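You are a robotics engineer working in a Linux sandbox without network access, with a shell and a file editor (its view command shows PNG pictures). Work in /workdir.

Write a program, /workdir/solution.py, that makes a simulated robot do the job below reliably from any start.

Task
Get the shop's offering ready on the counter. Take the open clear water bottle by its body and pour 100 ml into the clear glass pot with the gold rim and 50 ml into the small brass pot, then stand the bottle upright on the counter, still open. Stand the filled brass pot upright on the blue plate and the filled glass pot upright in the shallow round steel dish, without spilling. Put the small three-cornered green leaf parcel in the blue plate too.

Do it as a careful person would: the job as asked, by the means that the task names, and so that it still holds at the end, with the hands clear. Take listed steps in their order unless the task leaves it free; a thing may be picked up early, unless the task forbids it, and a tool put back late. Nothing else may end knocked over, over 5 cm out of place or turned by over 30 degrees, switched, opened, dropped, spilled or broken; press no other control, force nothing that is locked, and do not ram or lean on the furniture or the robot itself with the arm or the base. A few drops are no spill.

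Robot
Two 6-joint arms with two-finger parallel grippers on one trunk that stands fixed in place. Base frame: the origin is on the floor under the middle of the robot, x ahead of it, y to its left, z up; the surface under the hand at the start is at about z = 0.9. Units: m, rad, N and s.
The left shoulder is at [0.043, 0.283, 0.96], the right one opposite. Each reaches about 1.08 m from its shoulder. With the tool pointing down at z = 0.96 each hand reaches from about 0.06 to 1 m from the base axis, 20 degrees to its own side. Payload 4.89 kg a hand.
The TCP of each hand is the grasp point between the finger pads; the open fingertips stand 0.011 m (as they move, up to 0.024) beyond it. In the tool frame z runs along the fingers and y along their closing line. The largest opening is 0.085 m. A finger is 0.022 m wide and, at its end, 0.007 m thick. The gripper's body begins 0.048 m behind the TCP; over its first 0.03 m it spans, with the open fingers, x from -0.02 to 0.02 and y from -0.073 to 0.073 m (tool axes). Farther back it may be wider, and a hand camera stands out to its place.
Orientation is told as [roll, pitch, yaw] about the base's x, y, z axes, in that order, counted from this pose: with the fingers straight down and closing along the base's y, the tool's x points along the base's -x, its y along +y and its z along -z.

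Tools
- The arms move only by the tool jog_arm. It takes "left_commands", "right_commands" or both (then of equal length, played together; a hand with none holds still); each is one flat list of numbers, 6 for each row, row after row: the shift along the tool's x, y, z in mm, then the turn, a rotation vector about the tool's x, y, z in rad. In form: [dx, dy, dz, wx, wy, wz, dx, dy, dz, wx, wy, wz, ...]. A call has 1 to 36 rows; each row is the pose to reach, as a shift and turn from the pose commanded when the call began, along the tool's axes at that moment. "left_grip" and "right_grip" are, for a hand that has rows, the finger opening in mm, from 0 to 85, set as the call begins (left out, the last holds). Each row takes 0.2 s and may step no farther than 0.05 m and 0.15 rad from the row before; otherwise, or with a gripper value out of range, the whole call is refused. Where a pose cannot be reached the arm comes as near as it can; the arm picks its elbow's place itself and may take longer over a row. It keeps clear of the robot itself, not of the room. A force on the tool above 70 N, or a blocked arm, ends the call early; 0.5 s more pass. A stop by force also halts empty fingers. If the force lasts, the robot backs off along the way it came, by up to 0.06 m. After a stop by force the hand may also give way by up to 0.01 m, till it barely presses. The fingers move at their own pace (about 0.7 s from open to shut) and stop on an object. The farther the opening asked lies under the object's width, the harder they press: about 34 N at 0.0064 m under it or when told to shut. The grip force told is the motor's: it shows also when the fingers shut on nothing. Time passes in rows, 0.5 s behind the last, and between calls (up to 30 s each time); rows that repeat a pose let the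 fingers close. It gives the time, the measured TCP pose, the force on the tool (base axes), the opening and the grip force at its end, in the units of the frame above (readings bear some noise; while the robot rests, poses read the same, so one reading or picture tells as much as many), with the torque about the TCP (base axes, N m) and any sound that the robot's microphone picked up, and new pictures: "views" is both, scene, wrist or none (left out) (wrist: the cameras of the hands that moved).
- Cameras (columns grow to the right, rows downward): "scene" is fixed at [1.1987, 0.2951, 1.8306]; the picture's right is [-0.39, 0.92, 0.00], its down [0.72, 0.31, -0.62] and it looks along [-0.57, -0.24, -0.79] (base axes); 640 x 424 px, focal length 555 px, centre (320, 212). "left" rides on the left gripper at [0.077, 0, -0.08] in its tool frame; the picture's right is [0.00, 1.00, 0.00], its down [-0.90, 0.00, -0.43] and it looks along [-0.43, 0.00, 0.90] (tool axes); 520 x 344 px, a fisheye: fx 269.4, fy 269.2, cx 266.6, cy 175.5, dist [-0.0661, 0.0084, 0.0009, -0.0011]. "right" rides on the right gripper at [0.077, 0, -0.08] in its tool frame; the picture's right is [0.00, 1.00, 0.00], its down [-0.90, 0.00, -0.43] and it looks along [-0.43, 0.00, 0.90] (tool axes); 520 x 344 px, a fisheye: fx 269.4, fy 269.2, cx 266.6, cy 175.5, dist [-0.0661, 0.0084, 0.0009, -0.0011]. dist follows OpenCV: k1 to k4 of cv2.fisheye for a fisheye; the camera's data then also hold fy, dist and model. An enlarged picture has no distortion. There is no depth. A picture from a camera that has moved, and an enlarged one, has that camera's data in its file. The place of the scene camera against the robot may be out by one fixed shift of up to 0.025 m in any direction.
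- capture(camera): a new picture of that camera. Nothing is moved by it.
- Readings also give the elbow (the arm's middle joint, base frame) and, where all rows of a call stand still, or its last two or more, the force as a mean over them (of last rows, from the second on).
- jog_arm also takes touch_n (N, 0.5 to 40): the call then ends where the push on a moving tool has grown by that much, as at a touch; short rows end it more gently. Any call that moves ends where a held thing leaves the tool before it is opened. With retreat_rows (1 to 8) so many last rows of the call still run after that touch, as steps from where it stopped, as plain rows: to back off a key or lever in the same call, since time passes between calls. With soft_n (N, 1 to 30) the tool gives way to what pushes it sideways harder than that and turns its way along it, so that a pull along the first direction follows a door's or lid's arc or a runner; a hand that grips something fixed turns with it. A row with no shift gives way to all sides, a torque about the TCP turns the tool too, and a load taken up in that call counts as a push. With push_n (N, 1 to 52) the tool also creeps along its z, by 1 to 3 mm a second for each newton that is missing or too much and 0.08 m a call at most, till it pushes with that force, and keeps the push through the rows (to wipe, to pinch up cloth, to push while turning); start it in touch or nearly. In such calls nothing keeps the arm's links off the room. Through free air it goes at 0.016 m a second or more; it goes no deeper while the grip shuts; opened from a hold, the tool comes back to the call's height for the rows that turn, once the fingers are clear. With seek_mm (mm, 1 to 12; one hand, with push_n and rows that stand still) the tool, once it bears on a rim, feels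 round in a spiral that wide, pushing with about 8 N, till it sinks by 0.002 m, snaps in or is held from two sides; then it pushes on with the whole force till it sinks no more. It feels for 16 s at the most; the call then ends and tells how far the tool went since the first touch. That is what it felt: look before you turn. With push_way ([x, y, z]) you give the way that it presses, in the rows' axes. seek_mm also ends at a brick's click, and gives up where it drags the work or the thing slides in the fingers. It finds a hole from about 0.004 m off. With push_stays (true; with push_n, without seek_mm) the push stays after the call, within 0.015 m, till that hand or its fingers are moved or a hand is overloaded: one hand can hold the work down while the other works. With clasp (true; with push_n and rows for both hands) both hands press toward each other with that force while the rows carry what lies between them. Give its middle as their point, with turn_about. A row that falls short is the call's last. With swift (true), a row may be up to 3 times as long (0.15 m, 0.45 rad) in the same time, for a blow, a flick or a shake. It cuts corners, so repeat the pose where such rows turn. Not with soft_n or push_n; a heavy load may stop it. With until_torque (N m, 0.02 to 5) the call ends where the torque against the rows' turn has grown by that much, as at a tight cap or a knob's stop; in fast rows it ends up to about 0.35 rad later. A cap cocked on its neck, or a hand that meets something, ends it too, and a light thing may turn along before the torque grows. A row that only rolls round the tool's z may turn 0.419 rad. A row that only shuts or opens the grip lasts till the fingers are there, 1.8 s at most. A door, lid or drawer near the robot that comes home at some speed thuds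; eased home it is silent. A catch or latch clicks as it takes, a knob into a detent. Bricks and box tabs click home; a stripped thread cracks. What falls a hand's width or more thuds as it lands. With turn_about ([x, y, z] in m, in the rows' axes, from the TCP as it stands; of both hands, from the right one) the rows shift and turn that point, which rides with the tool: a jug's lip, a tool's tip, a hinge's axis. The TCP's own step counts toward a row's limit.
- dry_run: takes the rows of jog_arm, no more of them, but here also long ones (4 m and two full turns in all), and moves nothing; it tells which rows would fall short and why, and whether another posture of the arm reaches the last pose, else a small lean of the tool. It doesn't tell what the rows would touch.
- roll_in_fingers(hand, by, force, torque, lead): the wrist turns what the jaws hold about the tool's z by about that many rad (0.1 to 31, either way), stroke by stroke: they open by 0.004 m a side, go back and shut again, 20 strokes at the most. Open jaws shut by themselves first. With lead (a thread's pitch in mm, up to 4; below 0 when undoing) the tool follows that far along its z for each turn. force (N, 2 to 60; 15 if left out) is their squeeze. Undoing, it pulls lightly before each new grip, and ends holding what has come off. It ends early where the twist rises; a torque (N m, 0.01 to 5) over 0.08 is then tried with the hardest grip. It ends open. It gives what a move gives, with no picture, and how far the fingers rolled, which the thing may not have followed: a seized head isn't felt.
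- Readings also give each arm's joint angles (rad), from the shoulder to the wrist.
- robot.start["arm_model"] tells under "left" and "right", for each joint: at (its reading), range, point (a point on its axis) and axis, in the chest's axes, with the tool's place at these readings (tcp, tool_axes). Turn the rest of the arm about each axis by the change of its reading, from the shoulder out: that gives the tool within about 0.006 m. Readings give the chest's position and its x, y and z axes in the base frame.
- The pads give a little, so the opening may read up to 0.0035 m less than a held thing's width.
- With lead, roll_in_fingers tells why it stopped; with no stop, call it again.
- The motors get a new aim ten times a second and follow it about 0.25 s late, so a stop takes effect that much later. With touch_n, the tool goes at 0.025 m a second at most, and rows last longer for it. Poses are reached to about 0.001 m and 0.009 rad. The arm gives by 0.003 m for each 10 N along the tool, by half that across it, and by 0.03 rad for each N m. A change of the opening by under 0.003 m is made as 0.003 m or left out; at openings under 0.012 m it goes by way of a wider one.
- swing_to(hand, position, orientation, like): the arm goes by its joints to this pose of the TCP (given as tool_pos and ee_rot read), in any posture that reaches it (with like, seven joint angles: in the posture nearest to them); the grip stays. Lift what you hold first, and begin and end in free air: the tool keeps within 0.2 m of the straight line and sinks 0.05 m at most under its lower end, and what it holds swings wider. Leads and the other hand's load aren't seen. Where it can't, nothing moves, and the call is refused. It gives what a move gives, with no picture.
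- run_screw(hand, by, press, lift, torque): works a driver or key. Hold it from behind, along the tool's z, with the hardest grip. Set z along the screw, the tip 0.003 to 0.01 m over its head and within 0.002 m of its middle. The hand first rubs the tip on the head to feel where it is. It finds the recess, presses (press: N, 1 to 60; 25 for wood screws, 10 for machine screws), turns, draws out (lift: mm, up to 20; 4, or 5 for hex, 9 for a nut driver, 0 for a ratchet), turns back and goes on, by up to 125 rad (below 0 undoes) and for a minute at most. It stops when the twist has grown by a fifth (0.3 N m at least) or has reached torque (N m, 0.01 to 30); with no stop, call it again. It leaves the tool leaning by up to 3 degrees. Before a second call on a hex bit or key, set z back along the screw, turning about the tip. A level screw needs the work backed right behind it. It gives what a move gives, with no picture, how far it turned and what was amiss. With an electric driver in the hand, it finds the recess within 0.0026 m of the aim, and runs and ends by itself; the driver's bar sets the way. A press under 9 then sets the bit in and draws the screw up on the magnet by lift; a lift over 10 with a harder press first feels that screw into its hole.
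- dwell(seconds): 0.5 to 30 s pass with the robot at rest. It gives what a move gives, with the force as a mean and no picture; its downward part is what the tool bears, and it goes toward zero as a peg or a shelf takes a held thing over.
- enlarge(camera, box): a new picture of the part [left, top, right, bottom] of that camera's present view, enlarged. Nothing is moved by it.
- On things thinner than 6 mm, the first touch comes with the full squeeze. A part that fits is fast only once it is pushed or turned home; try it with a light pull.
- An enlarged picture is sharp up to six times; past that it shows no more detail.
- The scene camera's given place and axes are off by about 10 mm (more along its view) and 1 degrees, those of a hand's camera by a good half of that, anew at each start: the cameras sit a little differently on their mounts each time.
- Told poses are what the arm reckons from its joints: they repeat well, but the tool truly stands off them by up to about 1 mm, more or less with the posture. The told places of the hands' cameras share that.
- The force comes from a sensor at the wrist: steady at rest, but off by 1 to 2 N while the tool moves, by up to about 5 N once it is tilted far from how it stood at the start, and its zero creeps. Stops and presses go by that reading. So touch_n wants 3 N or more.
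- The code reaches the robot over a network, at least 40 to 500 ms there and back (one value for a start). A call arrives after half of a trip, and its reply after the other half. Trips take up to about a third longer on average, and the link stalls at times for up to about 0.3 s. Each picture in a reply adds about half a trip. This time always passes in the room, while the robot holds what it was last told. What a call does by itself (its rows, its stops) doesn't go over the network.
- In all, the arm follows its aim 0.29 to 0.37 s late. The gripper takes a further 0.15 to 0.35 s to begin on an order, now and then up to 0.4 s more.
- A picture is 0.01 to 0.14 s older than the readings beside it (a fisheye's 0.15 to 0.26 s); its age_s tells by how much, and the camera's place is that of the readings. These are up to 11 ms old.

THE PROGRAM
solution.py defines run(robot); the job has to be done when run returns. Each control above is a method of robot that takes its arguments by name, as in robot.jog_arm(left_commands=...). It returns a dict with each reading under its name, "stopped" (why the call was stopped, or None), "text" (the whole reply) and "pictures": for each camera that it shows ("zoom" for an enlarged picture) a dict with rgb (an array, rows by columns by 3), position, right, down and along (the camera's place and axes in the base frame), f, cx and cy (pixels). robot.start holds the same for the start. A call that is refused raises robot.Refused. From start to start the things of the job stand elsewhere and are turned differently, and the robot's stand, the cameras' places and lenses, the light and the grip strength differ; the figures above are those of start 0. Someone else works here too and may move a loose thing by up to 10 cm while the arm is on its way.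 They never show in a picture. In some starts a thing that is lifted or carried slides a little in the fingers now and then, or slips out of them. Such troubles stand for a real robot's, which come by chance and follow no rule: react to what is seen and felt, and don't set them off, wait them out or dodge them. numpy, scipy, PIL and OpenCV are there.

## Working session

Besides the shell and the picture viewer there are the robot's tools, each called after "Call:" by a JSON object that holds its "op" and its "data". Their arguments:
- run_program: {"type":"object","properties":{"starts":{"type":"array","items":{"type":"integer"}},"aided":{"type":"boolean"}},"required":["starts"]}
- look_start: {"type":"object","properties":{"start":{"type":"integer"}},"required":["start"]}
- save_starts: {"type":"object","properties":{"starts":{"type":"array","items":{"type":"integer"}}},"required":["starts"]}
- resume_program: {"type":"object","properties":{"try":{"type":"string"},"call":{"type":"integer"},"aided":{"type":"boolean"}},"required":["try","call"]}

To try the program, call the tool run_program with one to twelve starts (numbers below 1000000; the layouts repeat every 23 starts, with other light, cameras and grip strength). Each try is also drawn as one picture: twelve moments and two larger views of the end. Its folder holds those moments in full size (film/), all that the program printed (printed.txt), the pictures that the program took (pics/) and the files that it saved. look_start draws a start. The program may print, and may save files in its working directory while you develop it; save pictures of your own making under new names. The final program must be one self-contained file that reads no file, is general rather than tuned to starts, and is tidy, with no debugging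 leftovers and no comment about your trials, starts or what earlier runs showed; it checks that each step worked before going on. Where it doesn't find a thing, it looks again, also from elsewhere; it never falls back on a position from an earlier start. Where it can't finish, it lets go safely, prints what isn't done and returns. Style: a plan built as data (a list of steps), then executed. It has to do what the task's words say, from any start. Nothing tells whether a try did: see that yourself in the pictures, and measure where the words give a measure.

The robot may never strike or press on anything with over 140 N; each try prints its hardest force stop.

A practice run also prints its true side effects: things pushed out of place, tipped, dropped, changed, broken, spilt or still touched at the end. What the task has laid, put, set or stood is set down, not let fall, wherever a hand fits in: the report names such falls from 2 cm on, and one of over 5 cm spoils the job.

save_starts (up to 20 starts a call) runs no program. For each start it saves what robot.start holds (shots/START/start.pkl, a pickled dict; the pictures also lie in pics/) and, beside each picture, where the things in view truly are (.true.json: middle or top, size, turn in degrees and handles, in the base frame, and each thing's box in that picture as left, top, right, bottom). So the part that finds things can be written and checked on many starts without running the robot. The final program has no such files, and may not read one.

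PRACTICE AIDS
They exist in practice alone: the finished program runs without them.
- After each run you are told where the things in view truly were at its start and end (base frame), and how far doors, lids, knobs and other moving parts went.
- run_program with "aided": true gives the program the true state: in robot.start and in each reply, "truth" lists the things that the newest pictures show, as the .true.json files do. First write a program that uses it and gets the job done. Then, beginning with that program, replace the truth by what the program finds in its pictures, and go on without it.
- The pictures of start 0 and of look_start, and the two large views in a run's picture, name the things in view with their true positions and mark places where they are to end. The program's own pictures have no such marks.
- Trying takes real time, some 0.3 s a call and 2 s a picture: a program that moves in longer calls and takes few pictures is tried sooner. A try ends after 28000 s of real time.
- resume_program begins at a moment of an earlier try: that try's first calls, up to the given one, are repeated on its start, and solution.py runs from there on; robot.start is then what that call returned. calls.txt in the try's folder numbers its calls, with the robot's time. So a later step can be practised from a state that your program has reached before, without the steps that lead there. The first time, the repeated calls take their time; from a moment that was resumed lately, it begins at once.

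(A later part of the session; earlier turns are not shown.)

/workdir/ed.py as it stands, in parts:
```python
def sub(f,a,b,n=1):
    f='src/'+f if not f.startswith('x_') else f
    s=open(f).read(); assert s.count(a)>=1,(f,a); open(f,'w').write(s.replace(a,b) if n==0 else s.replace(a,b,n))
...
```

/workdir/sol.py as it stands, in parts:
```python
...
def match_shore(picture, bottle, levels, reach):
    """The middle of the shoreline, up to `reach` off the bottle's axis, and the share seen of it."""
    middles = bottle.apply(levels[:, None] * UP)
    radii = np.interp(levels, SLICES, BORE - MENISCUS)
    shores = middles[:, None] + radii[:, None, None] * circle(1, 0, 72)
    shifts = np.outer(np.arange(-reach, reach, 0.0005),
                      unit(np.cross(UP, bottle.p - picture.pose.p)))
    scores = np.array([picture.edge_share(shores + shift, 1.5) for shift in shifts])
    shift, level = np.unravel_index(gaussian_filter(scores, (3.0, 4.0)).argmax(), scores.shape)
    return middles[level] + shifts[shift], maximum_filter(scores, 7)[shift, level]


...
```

```bash
cd /workdir; sed -n 749p sol.py; python3 - <<'E'
from ed import *
sub('e_water.py','"""The middle of the shoreline, up to `reach` off the bottle\'s axis, and the share seen of it."""','"""The shoreline\'s middle, up to `reach` off the bottle\'s axis, and the share seen of it."""')
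E
sh dev.sh; awk 'length>100{print FILENAME": "FNR}' sol.py
```

```text
    """The middle of the shoreline, up to `reach` off the bottle's axis, and the share seen of it."""
```

Call:
{"op": "run_program", "data": {"starts": [1052,1055,1051,1022]}}

```text
start 1052: the program ran to its end; ended at 337 s after 342 calls; force stops 0; side effects: none; picture: runs/026_start1052/film.png
truly, at the start (base frame, m): water bottle middle [0.637, -0.034, 1.041], turned -131.0 degrees; glass pot middle [0.606, -0.235, 0.934], turned 148.0 degrees; brass pot middle [0.656, 0.204, 0.93], turned 61.0 degrees; counter top top [0.873, 0.05, 0.9], turned -90.0 degrees; blue plate middle [0.626, 0.433, 0.913], turned -173.0 degrees; parts dish middle [0.681, -0.438, 0.911], turned -125.0 degrees; leaf parcel middle [0.78, 0.202, 0.91], turned -179.0 degrees
truly, at the end (base frame, m): water bottle middle [0.604, -0.011, 1.041], turned -101.0 degrees; glass pot middle [0.68, -0.439, 0.938], turned 131.0 degrees; brass pot middle [0.608, 0.464, 0.934], turned 77.0 degrees; counter top top [0.873, 0.05, 0.9], turned -90.0 degrees; blue plate middle [0.626, 0.433, 0.913], turned -173.0 degrees; parts dish middle [0.681, -0.438, 0.911], turned -125.0 degrees; leaf parcel middle [0.627, 0.403, 0.917], turned -102.0 degrees
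truly, parts that move: large silver reel bail turns from 0 (shut) to 118 (open) degrees: -0 at the start, -0 to -0 on the way, -0 at the end; large silver reel rotor turns from 0 (shut) to 360 (open) degrees: 0 at the start, 0 to 0 on the way, 0 at the end; small silver reel rotor turns from 0 (shut) to 360 (open) degrees: -0 at the start, -0 to -0 on the way, -0 at the end; small silver reel anti-reverse switch turns from -22 (shut) to 22 (open) degrees: -22 at the start, -22 to -22 on the way, -22 at the end; small silver reel crank turns from 0 (shut) to 360 (open) degrees: -0 at the start, -0 to -0 on the way, -0 at the end; bronze reel rotor turns from 0 (shut) to 360 (open) degrees: -0 at the start, -0 to -0 on the way, -0 at the end; bronze reel bail turns from 0 (shut) to 118 (open) degrees: -0 at the start, -0 to -0 on the way, -0 at the end; medium silver reel rotor turns from 0 (shut) to 360 (open) degrees: -0 at the start, -0 to -0 on the way, -0 at the end
Poured 100 ml into the glass pot
Poured 49 ml into the brass pot
The bottle holds 150 ml less than before
Done

start 1055: the program ran to its end; ended at 855 s after 906 calls; force stops 0; side effects: glass pot tipped; picture: runs/026_start1055/film.png
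truly, at the start (base frame, m): water bottle middle [0.525, 0.074, 1.041], turned -77.0 degrees; glass pot middle [0.615, -0.153, 0.934], turned 129.0 degrees; brass pot middle [0.711, 0.109, 0.93], turned 173.0 degrees; counter top top [0.773, 0.1, 0.9], turned -90.0 degrees; blue plate middle [0.56, 0.479, 0.913], turned -80.0 degrees; parts dish middle [0.546, -0.322, 0.911], turned -162.0 degrees; leaf parcel middle [0.585, 0.236, 0.91], turned -128.0 degrees
truly, at the end (base frame, m): water bottle middle [0.531, 0.013, 1.041], turned -108.0 degrees; glass pot middle [0.618, -0.223, 0.94], turned 94.0 degrees; brass pot middle [0.558, 0.515, 0.934], turned -171.0 degrees; counter top top [0.773, 0.1, 0.9], turned -90.0 degrees; blue plate middle [0.56, 0.479, 0.913], turned -80.0 degrees; parts dish middle [0.543, -0.327, 0.911], turned -162.0 degrees; leaf parcel middle [0.585, 0.236, 0.91], turned -128.0 degrees
truly, parts that move: small silver reel rotor turns from 0 (shut) to 360 (open) degrees: -0 at the start, -0 to -0 on the way, -0 at the end; large silver reel bail turns from 0 (shut) to 118 (open) degrees: -0 at the start, -0 to -0 on the way, -0 at the end; medium silver reel rotor turns from 0 (shut) to 360 (open) degrees: -0 at the start, -0 to -0 on the way, -0 at the end; large silver reel rotor turns from 0 (shut) to 360 (open) degrees: 0 at the start, 0 to 0 on the way, 0 at the end; medium silver reel bail turns from 0 (shut) to 118 (open) degrees: -0 at the start, -0 to -0 on the way, -0 at the end; medium silver reel crank turns from 0 (shut) to 360 (open) degrees: -0 at the start, -0 to -0 on the way, -0 at the end; bronze reel rotor turns from 0 (shut) to 360 (open) degrees: -0 at the start, -0 to -0 on the way, -0 at the end; bronze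 reel bail turns from 0 (shut) to 118 (open) degrees: -0 at the start, -0 to -0 on the way, -0 at the end
Poured 98 ml into the glass pot
Poured 48 ml into the brass pot
The bottle holds 144 ml less than before
stand the glass pot in the dish: the glass pot has slipped out of the fingers
stand the glass pot in the dish: the glass pot is not to be found
stand the glass pot in the dish: the glass pot is not to be found
stand the glass pot in the dish: the glass pot is not to be found
stand the glass pot in the dish: the glass pot is not to be found
stand the glass pot in the dish: the glass pot is not to be found
stand the glass pot in the dish: the glass pot is not to be found
stand the glass pot in the dish: the glass pot is not to be found
stand the glass pot in the dish: the glass pot is not to be found
Not done: stand the glass pot in the dish; put the parcel in the plate; clear the hands and check the offering

start 1051: the program ran to its end; ended at 339 s after 330 calls; force stops 0; side effects: none; picture: runs/026_start1051/film.png
truly, at the start (base frame, m): water bottle middle [0.507, 0.034, 1.041], turned 157.0 degrees; glass pot middle [0.574, -0.212, 0.934], turned 167.0 degrees; brass pot middle [0.708, 0.154, 0.93], turned -168.0 degrees; counter top top [0.773, 0.1, 0.9], turned -90.0 degrees; blue plate middle [0.575, 0.592, 0.913], turned -92.0 degrees; parts dish middle [0.526, -0.438, 0.911], turned 60.0 degrees; leaf parcel middle [0.582, 0.179, 0.91], turned -152.0 degrees; small silver reel spool middle [0.872, 0.43, 0.962], turned -103.0 degrees; small silver reel rotor middle [0.873, 0.418, 0.946], turned to -0.0 degrees (shut 0.0, open 360.0); small silver reel middle [0.844, 0.414, 0.938], turned -103.0 degrees; small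 silver reel bail middle [0.892, 0.442, 0.959], turned to -0.0 degrees (shut 0.0, open 118.0); small silver reel crank middle [0.878, 0.435, 0.913], turned to -0.0 degrees (shut 0.0, open 360.0)
truly, at the end (base frame, m): water bottle middle [0.531, -0.013, 1.041], turned -163.0 degrees; glass pot middle [0.525, -0.439, 0.938], turned 154.0 degrees; brass pot middle [0.576, 0.627, 0.934], turned -157.0 degrees; counter top top [0.773, 0.1, 0.9], turned -90.0 degrees; blue plate middle [0.575, 0.592, 0.913], turned -92.0 degrees; parts dish middle [0.526, -0.438, 0.911], turned 60.0 degrees; leaf parcel middle [0.577, 0.561, 0.917], turned -118.0 degrees
truly, parts that move: small silver reel rotor turns from 0 (shut) to 360 (open) degrees: -0 at the start, -0 to -0 on the way, -0 at the end; small silver reel bail turns from 0 (shut) to 118 (open) degrees: -0 at the start, -0 to -0 on the way, -0 at the end; small silver reel crank turns from 0 (shut) to 360 (open) degrees: -0 at the start, -0 to -0 on the way, -0 at the end; large silver reel bail turns from 0 (shut) to 118 (open) degrees: -0 at the start, -0 to -0 on the way, -0 at the end; large silver reel rotor turns from 0 (shut) to 360 (open) degrees: 0 at the start, 0 to 0 on the way, 0 at the end; medium silver reel rotor turns from 0 (shut) to 360 (open) degrees: -0 at the start, -0 to -0 on the way, -0 at the end; medium silver reel bail turns from 0 (shut) to 118 (open) degrees: -0 at the start, -0 to -0 on the way, -0 at the end; medium silver reel crank turns from 0 (shut) to 360 (open) degrees: -0 at the start, -0 to -0 on the way, -0 at the end
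Poured 101 ml into the glass pot
Poured 51 ml into the brass pot
The bottle holds 152 ml less than before
Done

start 1022: the program ran to its end; ended at 494 s after 344 calls; force stops 0; side effects: none; picture: runs/026_start1022/film.png
truly, at the start (base frame, m): water bottle middle [0.618, -0.071, 1.041], turned -150.0 degrees; glass pot middle [0.685, -0.242, 0.934], turned 156.0 degrees; brass pot middle [0.47, 0.004, 0.93], turned -132.0 degrees; counter top top [0.773, 0.1, 0.9], turned -90.0 degrees; blue plate middle [0.566, 0.622, 0.913], turned 160.0 degrees; parts dish middle [0.532, -0.448, 0.911], turned -85.0 degrees; leaf parcel middle [0.435, 0.141, 0.91], turned -93.0 degrees
truly, at the end (base frame, m): water bottle middle [0.676, 0.083, 1.041], turned -144.0 degrees; glass pot middle [0.532, -0.449, 0.938], turned 140.0 degrees; brass pot middle [0.567, 0.659, 0.934], turned -53.0 degrees; counter top top [0.773, 0.1, 0.9], turned -90.0 degrees; blue plate middle [0.566, 0.622, 0.913], turned 160.0 degrees; parts dish middle [0.532, -0.448, 0.911], turned -85.0 degrees; leaf parcel middle [0.548, 0.582, 0.916], turned -44.0 degrees
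truly, parts that move: small silver reel rotor turns from 0 (shut) to 360 (open) degrees: -0 at the start, -0 to -0 on the way, -0 at the end; small silver reel bail turns from 0 (shut) to 118 (open) degrees: -0 at the start, -0 to -0 on the way, -0 at the end; large silver reel bail turns from 0 (shut) to 118 (open) degrees: -0 at the start, -0 to -0 on the way, -0 at the end; large silver reel rotor turns from 0 (shut) to 360 (open) degrees: 0 at the start, 0 to 0 on the way, 0 at the end; medium silver reel rotor turns from 0 (shut) to 360 (open) degrees: -0 at the start, -0 to -0 on the way, -0 at the end; small silver reel crank turns from 0 (shut) to 360 (open) degrees: -0 at the start, -0 to -0 on the way, -0 at the end; small silver reel grip turns from 0 (shut) to 360 (open) degrees: 0 at the start, 0 to 0 on the way, 0 at the end; bronze reel rotor turns from 0 (shut) to 360 (open) degrees: -0 at the start, -0 to -0 on the way, -0 at the end
Poured 106 ml into the glass pot
Poured 53 ml into the brass pot
The bottle holds 156 ml less than before
Done
```

```bash
cd /workdir; ls; ls runs | tail -20; wc -l src/*.py
```

```text
build.sh
dev.py
dev.sh
dish.pkl
ed.py
exp1.py
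exp2.py
exp3.py
exp4.py
exp5.py
exp6.py
exp7.py
exp8.py
gauges.pkl
lg.sh
lib.py
mont.py
pics
rl.py
runs
shore.pkl
shots
sights.pkl
sol.py
solution.py
src
src_015
src_018
src_020
src_021
start0
t1.py
t10.py
t11.py
t12.py
t13.py
t14.py
t15.py
t16.py
t17.py
t18.py
t19.py
t19b.py
t2.py
t20.py
t21.py
t22.py
t23.py
t24.py
t25.py
t26.py
t27.py
t28.py
t29.py
t3.py
t30.py
t31.py
t32.py
t33.py
t34.py
t35.py
t36.py
t37.py
t38.py
t39.py
t4.py
t40.py
t41.py
t42.py
t43.py
t44.py
t45.py
t46.py
t47.py
t48.py
t49.py
t5.py
t50.py
t51.py
t52.py
t53.py
t54.py
t55.py
t56.py
t57.py
t6.py
t7.py
t8.py
t9.py
view
views.pkl
x_common.py
x_debug.py
x_force.py
x_upright.py
022_start1043
022_start1044
022_start1045
022_start1046
022_start1047
022_start1048
023_start1032
024_start1032
025_start1049
025_start1050
025_start1051
025_start1052
025_start1053
025_start1054
025_start1055
025_start1056
026_start1022
026_start1051
026_start1052
026_start1055
  109 src/a_head.py
   60 src/b_things.py
  290 src/c_vision.py
  235 src/d_arms.py
   63 src/e_water.py
  294 src/f_eyes.py
  294 src/g_planner.py
  505 src/h_job.py
 1850 total
```

```bash
cd /workdir; grep -v '^.*see ' runs/026_start1055/log.txt | cut -c1-220 | tail -120
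```

```text
 286.7 PRINT Poured 48 ml into the brass pot
 286.7   level right q0.75 [  0.   -0.  103.3] 342.5 az-116 #197
 286.7   level scene q0.64 [  0.    0.  103.7] 343.8 az4 #198
 286.7 VOLUME 343.00533941422873
 286.7 PRINT The bottle holds 144 ml less than before
 286.7 STEP stand the brass pot on the plate
 294.4   route left [0.71 0.11 1.  ] (4, np.float64(1.014))
 311.3   lower False [0.7123 0.1089 0.9424]
 315.5 SEIZED left brass pot 0.0578 29.5
 315.5   route left [0.62 0.32 0.95] (4, np.float64(0.954))
 326.1   lower True [0.6252 0.3224 0.9427]
 326.1 LANDED brass pot slide -0.3
 326.1   route left [0.56 0.52 0.99] (3, np.float64(0.986))
 335.2   lower True [0.5598 0.5157 0.9466]
 335.2 LANDED brass pot slide -0.1
 341.0 STEP stand the glass pot in the dish
 341.0   route left [0.4  0.42 1.3 ] (3, np.float64(1.3))
 350.6   route right [ 0.62 -0.15  1.02] (3, np.float64(1.3))
 366.5   lower False [ 0.6161 -0.1525  0.9696]
 370.4 SEIZED right glass pot 0.0623 29.7
 370.4   route right [ 0.59 -0.21  0.98] (3, np.float64(0.98))
 377.9   lower True [ 0.5918 -0.2132  0.9735]
 377.9 LANDED glass pot slide 3.5
 377.9   route right [ 0.55 -0.32  1.01] (3, np.float64(1.013))
 382.5 STOP stopped in row 8 (right hand): the held thing left the tool; the commanded pose is now the measured one
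 384.4 PRINT stand the glass pot in the dish: the glass pot has slipped out of the fingers
 388.8 UNSEEN glass pot
 388.8 SEARCH ['glass pot'] missing ['glass pot']
 388.8   route left [ 0.38 -0.24  1.16] (3, np.float64(1.301))
 405.7 UNSEEN glass pot
 405.7 SEARCH ['glass pot'] missing ['glass pot']
 405.7 SEARCH ['glass pot'] missing ['glass pot']
 405.7   route right [ 0.46 -0.35  1.21] (3, np.float64(1.206))
 426.9 UNSEEN glass pot
 426.9 SEARCH ['glass pot'] missing ['glass pot']
 426.9 SEARCH ['glass pot'] missing ['glass pot']
 426.9 PRINT stand the glass pot in the dish: the glass pot is not to be found
 426.9 UNSEEN glass pot
 426.9 SEARCH ['glass pot'] missing ['glass pot']
 426.9 DRY right hand would fall short: row 2 (row 2: the arm would meet the other arm; short by 0.003 m and 0.017 rad; no clear posture reaches the last pose from here; it does with the tool turned by [-0.122, -0.209, -
 426.9   route right [ 0.46 -0.46  1.3 ] (3, np.float64(1.3))
 461.2 UNSEEN glass pot
 461.2 SEARCH ['glass pot'] missing ['glass pot']
 461.2 SEARCH ['glass pot'] missing ['glass pot']
 461.2   route left [ 0.44 -0.29  1.21] (3, np.float64(1.207))
 482.5 UNSEEN glass pot
 482.5 SEARCH ['glass pot'] missing ['glass pot']
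 482.5 SEARCH ['glass pot'] missing ['glass pot']
 482.5 PRINT stand the glass pot in the dish: the glass pot is not to be found
 482.5 UNSEEN glass pot
 482.5 SEARCH ['glass pot'] missing ['glass pot']
 482.5   route right [ 0.46 -0.46  1.3 ] (3, np.float64(1.3))
 516.0 UNSEEN glass pot
 516.0 SEARCH ['glass pot'] missing ['glass pot']
 516.0 SEARCH ['glass pot'] missing ['glass pot']
 516.0   route left [ 0.38 -0.24  1.16] (3, np.float64(1.207))
 538.8 UNSEEN glass pot
 538.8 SEARCH ['glass pot'] missing ['glass pot']
 538.8 SEARCH ['glass pot'] missing ['glass pot']
 538.8 PRINT stand the glass pot in the dish: the glass pot is not to be found
 538.8 UNSEEN glass pot
 538.8 SEARCH ['glass pot'] missing ['glass pot']
 538.8   route right [ 0.42 -0.43  1.3 ] (3, np.float64(1.3))
 571.2 UNSEEN glass pot
 571.2 SEARCH ['glass pot'] missing ['glass pot']
 571.2 SEARCH ['glass pot'] missing ['glass pot']
 571.2   route left [ 0.44 -0.29  1.21] (3, np.float64(1.207))
 591.4 UNSEEN glass pot
 591.4 SEARCH ['glass pot'] missing ['glass pot']
 591.4 SEARCH ['glass pot'] missing ['glass pot']
 591.4 PRINT stand the glass pot in the dish: the glass pot is not to be found
 591.4 UNSEEN glass pot
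 591.4 SEARCH ['glass pot'] missing ['glass pot']
 591.4   route right [ 0.42 -0.43  1.3 ] (3, np.float64(1.3))
 625.1 UNSEEN glass pot
 625.1 SEARCH ['glass pot'] missing ['glass pot']
 625.1 SEARCH ['glass pot'] missing ['glass pot']
 625.1   route left [ 0.44 -0.26  1.21] (3, np.float64(1.207))
 648.3 UNSEEN glass pot
 648.3 SEARCH ['glass pot'] missing ['glass pot']
 648.3 SEARCH ['glass pot'] missing ['glass pot']
 648.3 PRINT stand the glass pot in the dish: the glass pot is not to be found
 648.3 UNSEEN glass pot
 648.3 SEARCH ['glass pot'] missing ['glass pot']
 648.3   route right [ 0.46 -0.46  1.3 ] (3, np.float64(1.3))
 682.2 UNSEEN glass pot
 682.2 SEARCH ['glass pot'] missing ['glass pot']
 682.2 SEARCH ['glass pot'] missing ['glass pot']
 682.2   route left [ 0.44 -0.29  1.21] (3, np.float64(1.207))
 704.7 UNSEEN glass pot
 704.7 SEARCH ['glass pot'] missing ['glass pot']
 704.7 SEARCH ['glass pot'] missing ['glass pot']
 704.7 PRINT stand the glass pot in the dish: the glass pot is not to be found
 704.7 UNSEEN glass pot
 704.7 SEARCH ['glass pot'] missing ['glass pot']
 704.7   route right [ 0.53 -0.41  1.21] (3, np.float64(1.3))
 739.4 UNSEEN glass pot
 739.4 SEARCH ['glass pot'] missing ['glass pot']
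 739.4 SEARCH ['glass pot'] missing ['glass pot']
 739.4   route left [ 0.45 -0.23  1.21] (3, np.float64(1.207))
 762.0 UNSEEN glass pot
 762.0 SEARCH ['glass pot'] missing ['glass pot']
 762.0 SEARCH ['glass pot'] missing ['glass pot']
 762.0 PRINT stand the glass pot in the dish: the glass pot is not to be found
 762.0 UNSEEN glass pot
 762.0 SEARCH ['glass pot'] missing ['glass pot']
 762.0   route left [ 0.47 -0.2   1.21] (3, np.float64(1.207))
 798.5 UNSEEN glass pot
 798.5 SEARCH ['glass pot'] missing ['glass pot']
 798.5 SEARCH ['glass pot'] missing ['glass pot']
 798.5   route right [ 0.47 -0.37  1.21] (3, np.float64(1.206))
 823.6 UNSEEN glass pot
 823.6 SEARCH ['glass pot'] missing ['glass pot']
 823.6 SEARCH ['glass pot'] missing ['glass pot']
 823.6 PRINT stand the glass pot in the dish: the glass pot is not to be found
 823.6 STEP let go
 823.6   route left [0.4  0.42 1.3 ] (3, np.float64(1.3))
 851.0   route right [ 0.4  -0.42  1.3 ] (3, np.float64(1.3))
 854.9 PRINT Not done: stand the glass pot in the dish; put the parcel in the plate; clear the hands and check the offering
 854.9 REAL 1884 CPU 82 PICS 764
```

```bash
cd /workdir; cat src/h_job.py
```

```text
# ---------------------------------------------------------------------------------------------
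# The job
# ---------------------------------------------------------------------------------------------

SHORTFALL = 2.5         # ml; a pour that is shorter than this is topped up
SURPLUS_TRUST = 0.6     # the share of a dose's error that is expected of the next one too
USUAL_FILL = 500.0      # ml; where the water level is first looked for
STILL = 0.005           # a thing that is seen this close to its place has not been moved
RIM_GAP = 0.016         # under a load that crosses a rim; it may slide a little on the way
MOST_SLIDE = 0.006      # a pot that has slid farther in the fingers is taken anew
MOST_BOTTLE_SLIDE = (0.045, 0.2)    # the same for the bottle, in m and rad

# The left hand's poses for finding the things (x, y, z, bearing, dip); the right one mirrors them.
SURVEY = [(0.53, 0.24, 1.34, 0.0, np.pi / 2), (0.60, 0.42, 1.29, -1.5, 1.4),
          (0.45, 0.50, 1.30, 0.0, np.pi / 2), (0.62, 0.16, 1.32, 0.8, np.pi / 2)]


class Job:
    """The steps of the job. Each can be run again after a trouble, and checks its own result."""

    def __init__(self, robot):
        self.link = Link(robot)
        self.hands = {side: Hand(self.link, side) for side in SIDES}
        self.eyes = Eyes(self.link, self.hands)
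        self.planner = Planner(self.hands, self.eyes)
        self.places = self.eyes.places
        self.volume = USUAL_FILL
        self.first_volume = None
        self.surplus = 0.0      # the bottle pours as if it held so many ml more than it does
        self.poured = dict.fromkeys(MEASURES, 0.0)
        self.fallen = set()

    # Moving and looking

    def holder(self, name):
        return next((hand for hand in self.hands.values() if hand.held == name), None)

    def go(self, hand, goal, *onward):
        """Take a hand to a pose, and straight onward; if the other is in the way, it makes room."""
        if hand.pose.gap(goal)[0] < 0.01 and hand.pose.gap(goal)[1] < 0.05:
            return hand.move(goal, *onward)
        corners = self.planner.route(hand, goal)
        other = self.planner.other(hand)
        if corners is None and not other.held:
            other.move(*self.planner.route(other, rest_pose(other.side)) or [])
            corners = self.planner.route(hand, goal)
        if corners is None:
            raise Trouble(f"there is no free way for the {hand.side} hand")
        hand.move(*corners, *onward)

    def rest(self, hand):
        self.go(hand, rest_pose(hand.side))

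    def watch(self, hand, sights, avoid, dip, flank=UP):
        """Put a free hand where its camera has these sights, clear of the spheres to avoid."""
        for pose in self.planner.lookout(hand, sights, avoid, dip, flank):
            corners = self.planner.route(hand, pose)
            if corners:
                return hand.move(*corners)
        self.rest(hand)

    def observe(self, hand, target, on_bottle):
        """Turn a free hand's camera on one target."""
        sights = [(target, self.eyes.blockers(on_bottle, but=hand))]
        self.watch(hand, sights, self.planner.other(hand).spheres(), 0.5 if on_bottle else 0.9)

    def nearer_hand(self, place):
        return self.hands["left" if place.p[1] > 0 else "right"]

    def find(self, name):
        """See where a thing is now: at its place, round about, from elsewhere, or anywhere."""
        eyes = self.eyes
        if eyes.look(name) or not eyes.search([name]):
            return
        free = [hand for hand in self.hands.values() if not hand.held]
        for hand in sorted(free, key=lambda hand: -hand.pose.p[2]):
            self.observe(hand, mark_target(name, self.places[name]), name == "bottle")
            if eyes.look(name) or not eyes.search([name]) or not eyes.search([name], WORK_AREA):
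                return
        raise Trouble(f"the {name} is not to be found")

    def stayed(self, name, hand, within=STILL):
        """Look at a thing; tells whether it and the hand are still as they were planned for."""
        place, tool = self.places[name], hand.pose
        self.find(name)
        distance, angle = place.gap(self.places[name])
        return distance < within and angle < 0.15 and tool.gap(hand.pose)[0] < STILL

    def glance(self, start, goal):
        """Look again at the things along a way, as far as they are in plain view."""
        for name, place in list(self.places.items()):
            near = segment_gap(place.p, start * [1, 1, 0] + place.p[2] * UP,
                               goal * [1, 1, 0] + place.p[2] * UP) < 0.2 + KINDS[name].radius
            if (near and self.eyes.cameras_for(mark_target(name, place), name == "bottle", 0.6)
                    and not self.eyes.look(name, most=1)):
                self.eyes.search([name])

    # Taking and letting go

    def choose(self, options, what):
        cost, choice = min(options, key=lambda option: option[0])
        if cost >= NO_WAY:
            raise Trouble(f"no way was found to {what}")
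        return choice

    def seize(self, hand, name, hold):
        """Shut the fingers on a thing and lift it a little."""
        hand.grip(0.0)
        if not hand.grips(name):
            raise Trouble(f"the fingers did not get the {name}")
        hand.held, hand.hold, hand.origin = name, hold, self.places[name]
        self.eyes.forget(name)
        hand.move(self.carrying(hand, hand.load.at_height(hand.origin.p[2])))
        if not hand.grips(name):
            raise Slip(f"the {name} has slipped out of the fingers")

    def carrying(self, hand, place):
        """The tool's pose with its load just above a place."""
        return place.shifted(GRIPS[hand.held].carry * UP) @ hand.hold.inverse()

    def land(self, hand, place):
        """Lower the load by touch onto a place below it; gives how far it has slid down."""
        depth = hand.load.p[2] - place.p[2]
        if not hand.lower(depth + 0.015, depth - 0.008) or not hand.grips(hand.held):
            raise Trouble(f"the {hand.held} did not come to stand")
        slide = hand.load.p[2] - place.p[2]
        hand.hold = hand.pose.inverse() @ hand.load.at_height(place.p[2])
        return slide

    def let_go(self, hand):
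        name, landed = hand.held, hand.load
        hand.grip(GRIPS[name].opening)
        hand.held = None
        self.eyes.forget(name, landed)
        self.draw_back(hand)

    def set_down(self, hand, place):
        self.go(hand, self.carrying(hand, place))
        if hand.held == "bottle":
            self.eyes.check_hold(hand)
            hand.move(self.carrying(hand, place))
        self.land(hand, place)
        self.let_go(hand)

    def draw_back(self, hand):
        """Take the open fingers away from what stands between them."""
        tool = hand.pose
        ahead = tool.R @ UP
        shift = 0.07 * UP if ahead[2] < -0.8 else -BOTTLE_APPROACH * unit(ahead * [1, 1, 0])
        hand.move(tool.shifted(shift))

    def recover(self):
        """After a trouble: note what has been lost, put down all but the bottle, free the hands."""
        for hand in self.hands.values():
            if hand.held and not hand.grips(hand.held):
                self.eyes.forget(hand.held, standing(hand.load.at_height(COUNTER_Z).p))
                self.fallen.add(hand.held)
                hand.held = None
            if hand.held in VESSELS:
                self.set_down(hand, hand.origin)
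            elif not hand.held and self.planner.straddles(hand):
                hand.grip(hand.opening + 0.02)
                self.draw_back(hand)

    def give_up(self):
        """Set down what is held and take the hands away."""
        self.recover()
        if self.holder("bottle"):
            self.stand_bottle()
        for hand in self.hands.values():
            self.rest(hand)

    # The bottle

    def read_level(self):
        """Find the standing bottle; gives the millilitres in it, or None."""
        self.find("bottle")
        bottle, doubt = self.places["bottle"], 120.0 if self.first_volume else 250.0
        volume = self.eyes.volume(bottle, self.volume, doubt)
        if volume is None:
            self.observe(self.nearer_hand(bottle), shore_target(bottle, self.volume), True)
            volume = self.eyes.volume(bottle, self.volume, doubt)
        return volume

    def take_bottle(self):
        """Take the bottle with the hand that is best placed for the pours still to do."""
        planner = self.planner
        volume = self.read_level()
        if volume is None:
            raise Trouble("the water level is not to be seen")
        self.volume, self.first_volume = volume, self.first_volume or volume
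        due = [pot for pot in MEASURES if self.missing(pot)]
        options = []
        for hand in self.hands.values():
            costs = [planner.stance(hand, BOTTLE_HOLD, pot, volume, self.missing(pot))[0]
                     for pot in due]
            cost = planner.bottle_grasp(hand)[0] + costs[0] + min(sum(costs[1:]), 8)
            options.append((cost, hand))
        return self.grasp_bottle(self.choose(options, "pour"))

    def grasp_bottle(self, hand):
        self.rest(self.planner.other(hand))
        hand.grip(OPEN)
        for _ in range(4):
            bearing = self.choose([self.planner.bottle_grasp(hand)], "take the bottle")
            grasp = standing(self.places["bottle"].p, bearing) @ BOTTLE_HOLD.inverse()
            self.go(hand, grasp.shifted(-BOTTLE_APPROACH * heading(bearing)))
            if self.stayed("bottle", hand):
                hand.move(standing(self.places["bottle"].p, bearing) @ BOTTLE_HOLD.inverse())
                self.seize(hand, "bottle", BOTTLE_HOLD)
                return hand
        raise Trouble("the bottle does not stay in its place")

    def gauge(self, hand, bottle, doubt):
        """Hold the bottle at an upright pose; gives the millilitres in it, or None."""
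        hand.move(bottle @ hand.hold.inverse())
        error = self.eyes.check_hold(hand)
        hand.move(bottle @ hand.hold.inverse())
        # A bottle that has slid along the pads may have shifted across them too.
        ring = KINDS["bottle"].middle
        play = 0.0015 + 0.25 * length(hand.hold.apply(ring) - BOTTLE_HOLD.apply(ring))
        return self.eyes.volume(hand.load, self.volume, doubt, play) if error < 0.0012 else None

    def rim(self, pot):
        return self.places[pot].p + KINDS[pot].height * UP

    def face(self, hand, pot):
        """Bring the upright bottle before a pot, with the other hand's camera on both."""
        other, amount = self.planner.other(hand), self.missing(pot)
        for _ in range(4):
            self.find(pot)
            self.glance(hand.pose.p, self.places[pot].p)
            cost, stance = self.planner.stance(hand, hand.hold, pot, self.volume, amount)
            if cost >= NO_WAY:
                self.stand_bottle()
                raise Trouble(f"the {hand.side} hand cannot pour into the {pot}")
            brim = brim_tilt(self.volume)
            bottles = [stance.bottle(self.rim(pot), tilt) for tilt in np.linspace(0, brim + 0.1, 9)]
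            tools = [bottle @ hand.hold.inverse() for bottle in bottles]
            upright, tilted = (hand.spheres([tools[i]], loaded=False) for i in (0, -1))
            sights = [(neck_target(bottles[0]), upright),
                      (shore_target(bottles[0], self.volume - amount / 2), upright),
                      (neck_target(bottles[-1]), tilted),
                      (mark_target(pot, self.places[pot]), hand.spheres([tools[-1]]))]
            swept = hand.spheres(sampled([hand.pose, tools[0]])[::4] + tools)
            self.watch(other, sights, swept, 0.4, flank=bottles[0].R @ Y)
            if self.stayed(pot, hand):
                self.go(hand, tools[0])
                if not hand.can_follow(tools):
                    raise Trouble(f"the {hand.side} arm cannot tilt the bottle there")
                if self.stayed(pot, hand):
                    return stance
        raise Trouble(f"the {pot} does not stay in its place")

    def tilt(self, hand, stance, rim, goal):
        """Turn the bottle along a stance, from its present tilt to another."""
        start = hand.tilt
        tilts = start + (goal - start) * np.r_[eased(int(abs(goal - start) / 0.065) + 2), 1.0]
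        hand.follow([stance.bottle(rim, tilt) @ hand.hold.inverse() for tilt in tilts])

    def aim(self, hand, stance, pot, rim, tilt):
        """With the lip above the pot, see the two again and set it right."""
        for _ in range(4):
            self.eyes.check_hold(hand)
            if not self.eyes.look(pot, most=1) or length(self.rim(pot) - rim) > 0.006:
                raise Trouble(f"the {pot} is no longer under the bottle")
            goal = stance.bottle(rim, tilt)
            miss = length(goal.apply(LIP) - hand.load.apply(LIP))
            hand.move(goal @ hand.hold.inverse())
            if miss < 0.004:
                return
        raise Trouble("the bottle keeps sliding in the fingers")

    def let_out(self, hand, stance, pot, rim, dose):
        """Tilt the bottle over a pot, pour a dose by the flow law, and right the bottle again."""
        volume = self.volume + self.surplus
        ready = brim_tilt(volume) - READY_GAP
        try:
            self.tilt(hand, stance, rim, ready)
            self.aim(hand, stance, pot, rim, ready)
            self.book(pot, dose)
            hand.follow([stance.bottle(rim, tilt) @ hand.hold.inverse()
                         for tilt in dose_tilts(volume, dose)])
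        finally:
            if hand.grips("bottle"):
                self.tilt(hand, stance, rim, 0.0)

    def book(self, pot, amount):
        self.poured[pot] += amount
        self.volume -= amount

    def missing(self, pot):
        """Millilitres still to be poured into a pot."""
        rest = MEASURES[pot] - self.poured[pot]
        return rest if rest > SHORTFALL else 0.0

    def pour(self, pot):
        """Pour a pot's measure in doses; the water level in the bottle tells what each came to."""
        if not self.missing(pot):
            return
        hand = self.holder("bottle")
        if hand and np.any(np.greater(hand.hold.gap(BOTTLE_HOLD), MOST_BOTTLE_SLIDE)):
            self.stand_bottle()
        hand = self.holder("bottle") or self.take_bottle()
        stance = self.face(hand, pot)
        rim = self.rim(pot)
        upright = stance.bottle(rim, 0.0)
        self.volume = self.gauge(hand, upright, 40.0) or self.volume
        self.surplus *= SURPLUS_TRUST
        for _ in range(7):
            dose = np.interp(self.missing(pot), MISSING, DOSES)
            self.let_out(hand, stance, pot, rim, dose)
            extra = self.volume - (self.gauge(hand, upright, 25.0 + dose / 2) or self.volume)
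            self.book(pot, extra)
            self.surplus = np.clip(self.surplus + SURPLUS_TRUST * extra, -50.0, 50.0)
            if not self.missing(pot):
                return
        raise Trouble(f"the {pot} holds only {self.poured[pot]:.0f} ml")

    def stand_bottle(self):
        hand = self.holder("bottle")
        if hand:
            self.glance(hand.pose.p, hand.origin.p)
            spot = self.choose([self.planner.bottle_spot(hand)], "stand the bottle")
            self.rest(self.planner.other(hand))
            self.set_down(hand, spot)
        self.find("bottle")

    def take_stock(self):
        """Tell what has been poured, and what the standing bottle has lost in all."""
        for pot, amount in self.poured.items():
            print(f"Poured {amount:.0f} ml into the {pot}")
        volume = self.read_level()
        if volume:
            print(f"The bottle holds {self.first_volume - volume:.0f} ml less than before")

    # The pots and the parcel

    def make_way(self, name):
        """Stand the bottle elsewhere if it is all that keeps the hands from a thing."""
        planner = self.planner
        if planner.carrier(name)[0] >= NO_WAY > planner.carrier(name, ["bottle"])[0]:
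            options = [(planner.bottle_grasp(hand)[0], hand) for hand in self.hands.values()]
            self.grasp_bottle(self.choose(options, "move the bottle"))
        if self.holder("bottle"):
            self.stand_bottle()

    def take(self, name):
        """Take a thing from above, with the hand that is best placed to bring it to its vessel."""
        for _ in range(4):
            self.make_way(name)
            hand, hold = self.choose([self.planner.carrier(name)], f"take the {name}")
            self.rest(self.planner.other(hand))
            self.go(hand, (self.places[name] @ hold.inverse()).shifted(HOVER * UP))
            hand.grip(GRIPS[name].opening)
            if self.stayed(name, hand):
                grasp = self.places[name] @ hold.inverse()
                hand.move(grasp.shifted(HOVER * UP))
                if hand.lower(HOVER) and hand.pose.p[2] > grasp.p[2] + 0.004:
                    raise Trouble(f"the fingers met something above the {name}")
                self.seize(hand, name, hold)
                return hand
        raise Trouble(f"the {name} does not stay in its place")

    def seat(self, hand):
        name = hand.held
        return self.choose([self.planner.seat(hand, name, hand.hold)], f"set the {name} down")

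    def bring(self, hand):
        """Carry a load low to the side of its vessel; tells whether it may go on from there.

        A pot is stood down there, to feel whether it has slid and to keep it safe meanwhile.
        """
        name, vessel = hand.held, VESSELS[hand.held]
        self.glance(hand.load.p, self.places[vessel].p)
        gate = self.planner.gate(hand, vessel, self.seat(hand).R)
        if gate is None:
            return True
        self.go(hand, self.carrying(hand, gate))
        hand.origin = gate
        if name not in MEASURES:
            self.find(vessel)
            return True
        slide = self.land(hand, gate)
        return self.stayed(vessel, hand, 0.02) and slide < MOST_SLIDE

    def lift_in(self, hand):
        """Lift a load over the rim of its vessel and stand it inside."""
        vessel = VESSELS[hand.held]
        for _ in range(3):
            seat = self.seat(hand)
            above = seat.at_height(COUNTER_Z + KINDS[vessel].height + RIM_GAP)
            self.go(hand, above @ hand.hold.inverse(), self.carrying(hand, seat))
            hold = hand.hold
            self.land(hand, seat)
            if self.stayed(vessel, hand, 0.01):
                return
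            hand.hold = hold
        raise Trouble(f"the {vessel} does not stay in its place")

    def check_upright(self, pot):
        """Look closely at a pot that has fallen: its outline fits only if it still stands."""
        place = self.places[pot]
        hand = self.nearer_hand(place)
        self.observe(hand, mark_target(pot, place), False)
        sighting = self.eyes.sight(hand.side, pot, place.p)
        if not sighting or sighting.quality < 0.55:
            raise Trouble(f"the {pot} has fallen and is not seen to stand upright")

    def is_put(self, name):
        vessel = VESSELS[name]
        self.find(name)
        if name in self.fallen and name in MEASURES:
            self.check_upright(name)
        self.find(vessel)
        return self.planner.lies_in(name, vessel, 0.02 if vessel == "dish" else 0.07)

    def put(self, name):
        """Get a thing into its vessel. If it has slid on the way, it is taken anew."""
        for _ in range(4):
            if self.is_put(name):
                return
            hand = self.take(name)
            if self.bring(hand):
                self.lift_in(hand)
            self.let_go(hand)
        raise Trouble(f"the {name} is not in the {VESSELS[name]}")

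    # First and last

    def survey(self):
        """Find all the things from above; seeing them from several sides calibrates the cameras."""
        for hand in self.hands.values():
            hand.move(hand.pose.at_height(SURVEY[0][2]))
        for index, (x, y, z, bearing, dip) in enumerate(SURVEY):
            for side, sign in SIDES.items():
                pose = Pose(np.array([x, sign * y, z]), tool_axes(sign * bearing, dip))
                self.go(self.hands[side], pose)
            unseen = [name for name in KINDS
                      if name not in self.places or not self.eyes.look(name, most=3)]
            if unseen:
                self.eyes.search(unseen, WORK_AREA)
            missing = [name for name in KINDS if name not in self.places and name != "cap"]
            if self.eyes.align_scene() and index and not missing:
                break
        if missing:
            raise Trouble("not found: " + ", ".join(missing))
        self.eyes.tolerance = 0.004
        self.planner.mark_counter()

    def finish(self):
        """Take the hands away and see that everything is still as it should be."""
        for name in VESSELS:
            for hand in self.hands.values():
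                if not hand.held:
                    self.rest(hand)
            self.put(name)
        self.find("bottle")
        for hand in self.hands.values():
            self.rest(hand)


Step = namedtuple("Step", "title action arguments", defaults=[()])
PLAN = [
    Step("find the things", Job.survey),
    Step("pour 100 ml into the glass pot", Job.pour, ["glass pot"]),
    Step("pour 50 ml into the brass pot", Job.pour, ["brass pot"]),
    Step("stand the bottle on the counter", Job.stand_bottle),
    Step("measure what is left in the bottle", Job.take_stock),
    Step("stand the brass pot on the plate", Job.put, ["brass pot"]),
    Step("stand the glass pot in the dish", Job.put, ["glass pot"]),
    Step("put the parcel in the plate", Job.put, ["parcel"]),
    Step("clear the hands and check the offering", Job.finish),
]
ATTEMPTS = 9


def carry_out(job, step):
    """Run a step, and again after each trouble; tells whether it worked."""
    job.planner.whim = 0.0
    for attempt in range(ATTEMPTS):
        try:
            if attempt:
                job.recover()
            step.action(job, *step.arguments)
            return True
        except Trouble as trouble:
            print(f"{step.title}: {trouble}")
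            if not isinstance(trouble, Slip):
                job.planner.whim = min(job.planner.whim + 1.0, 3.0)
    return False


def run(robot):
    job = Job(robot)
    for index, step in enumerate(PLAN):
        if not carry_out(job, step):
            carry_out(job, Step("let go", Job.give_up))
            print("Not done: " + "; ".join(later.title for later in PLAN[index:]))
            return
    print("Done")
    for name in sorted(job.fallen - {"parcel"}):
        print(f"The {name} slipped out of the fingers on the way and may have lost water")
```

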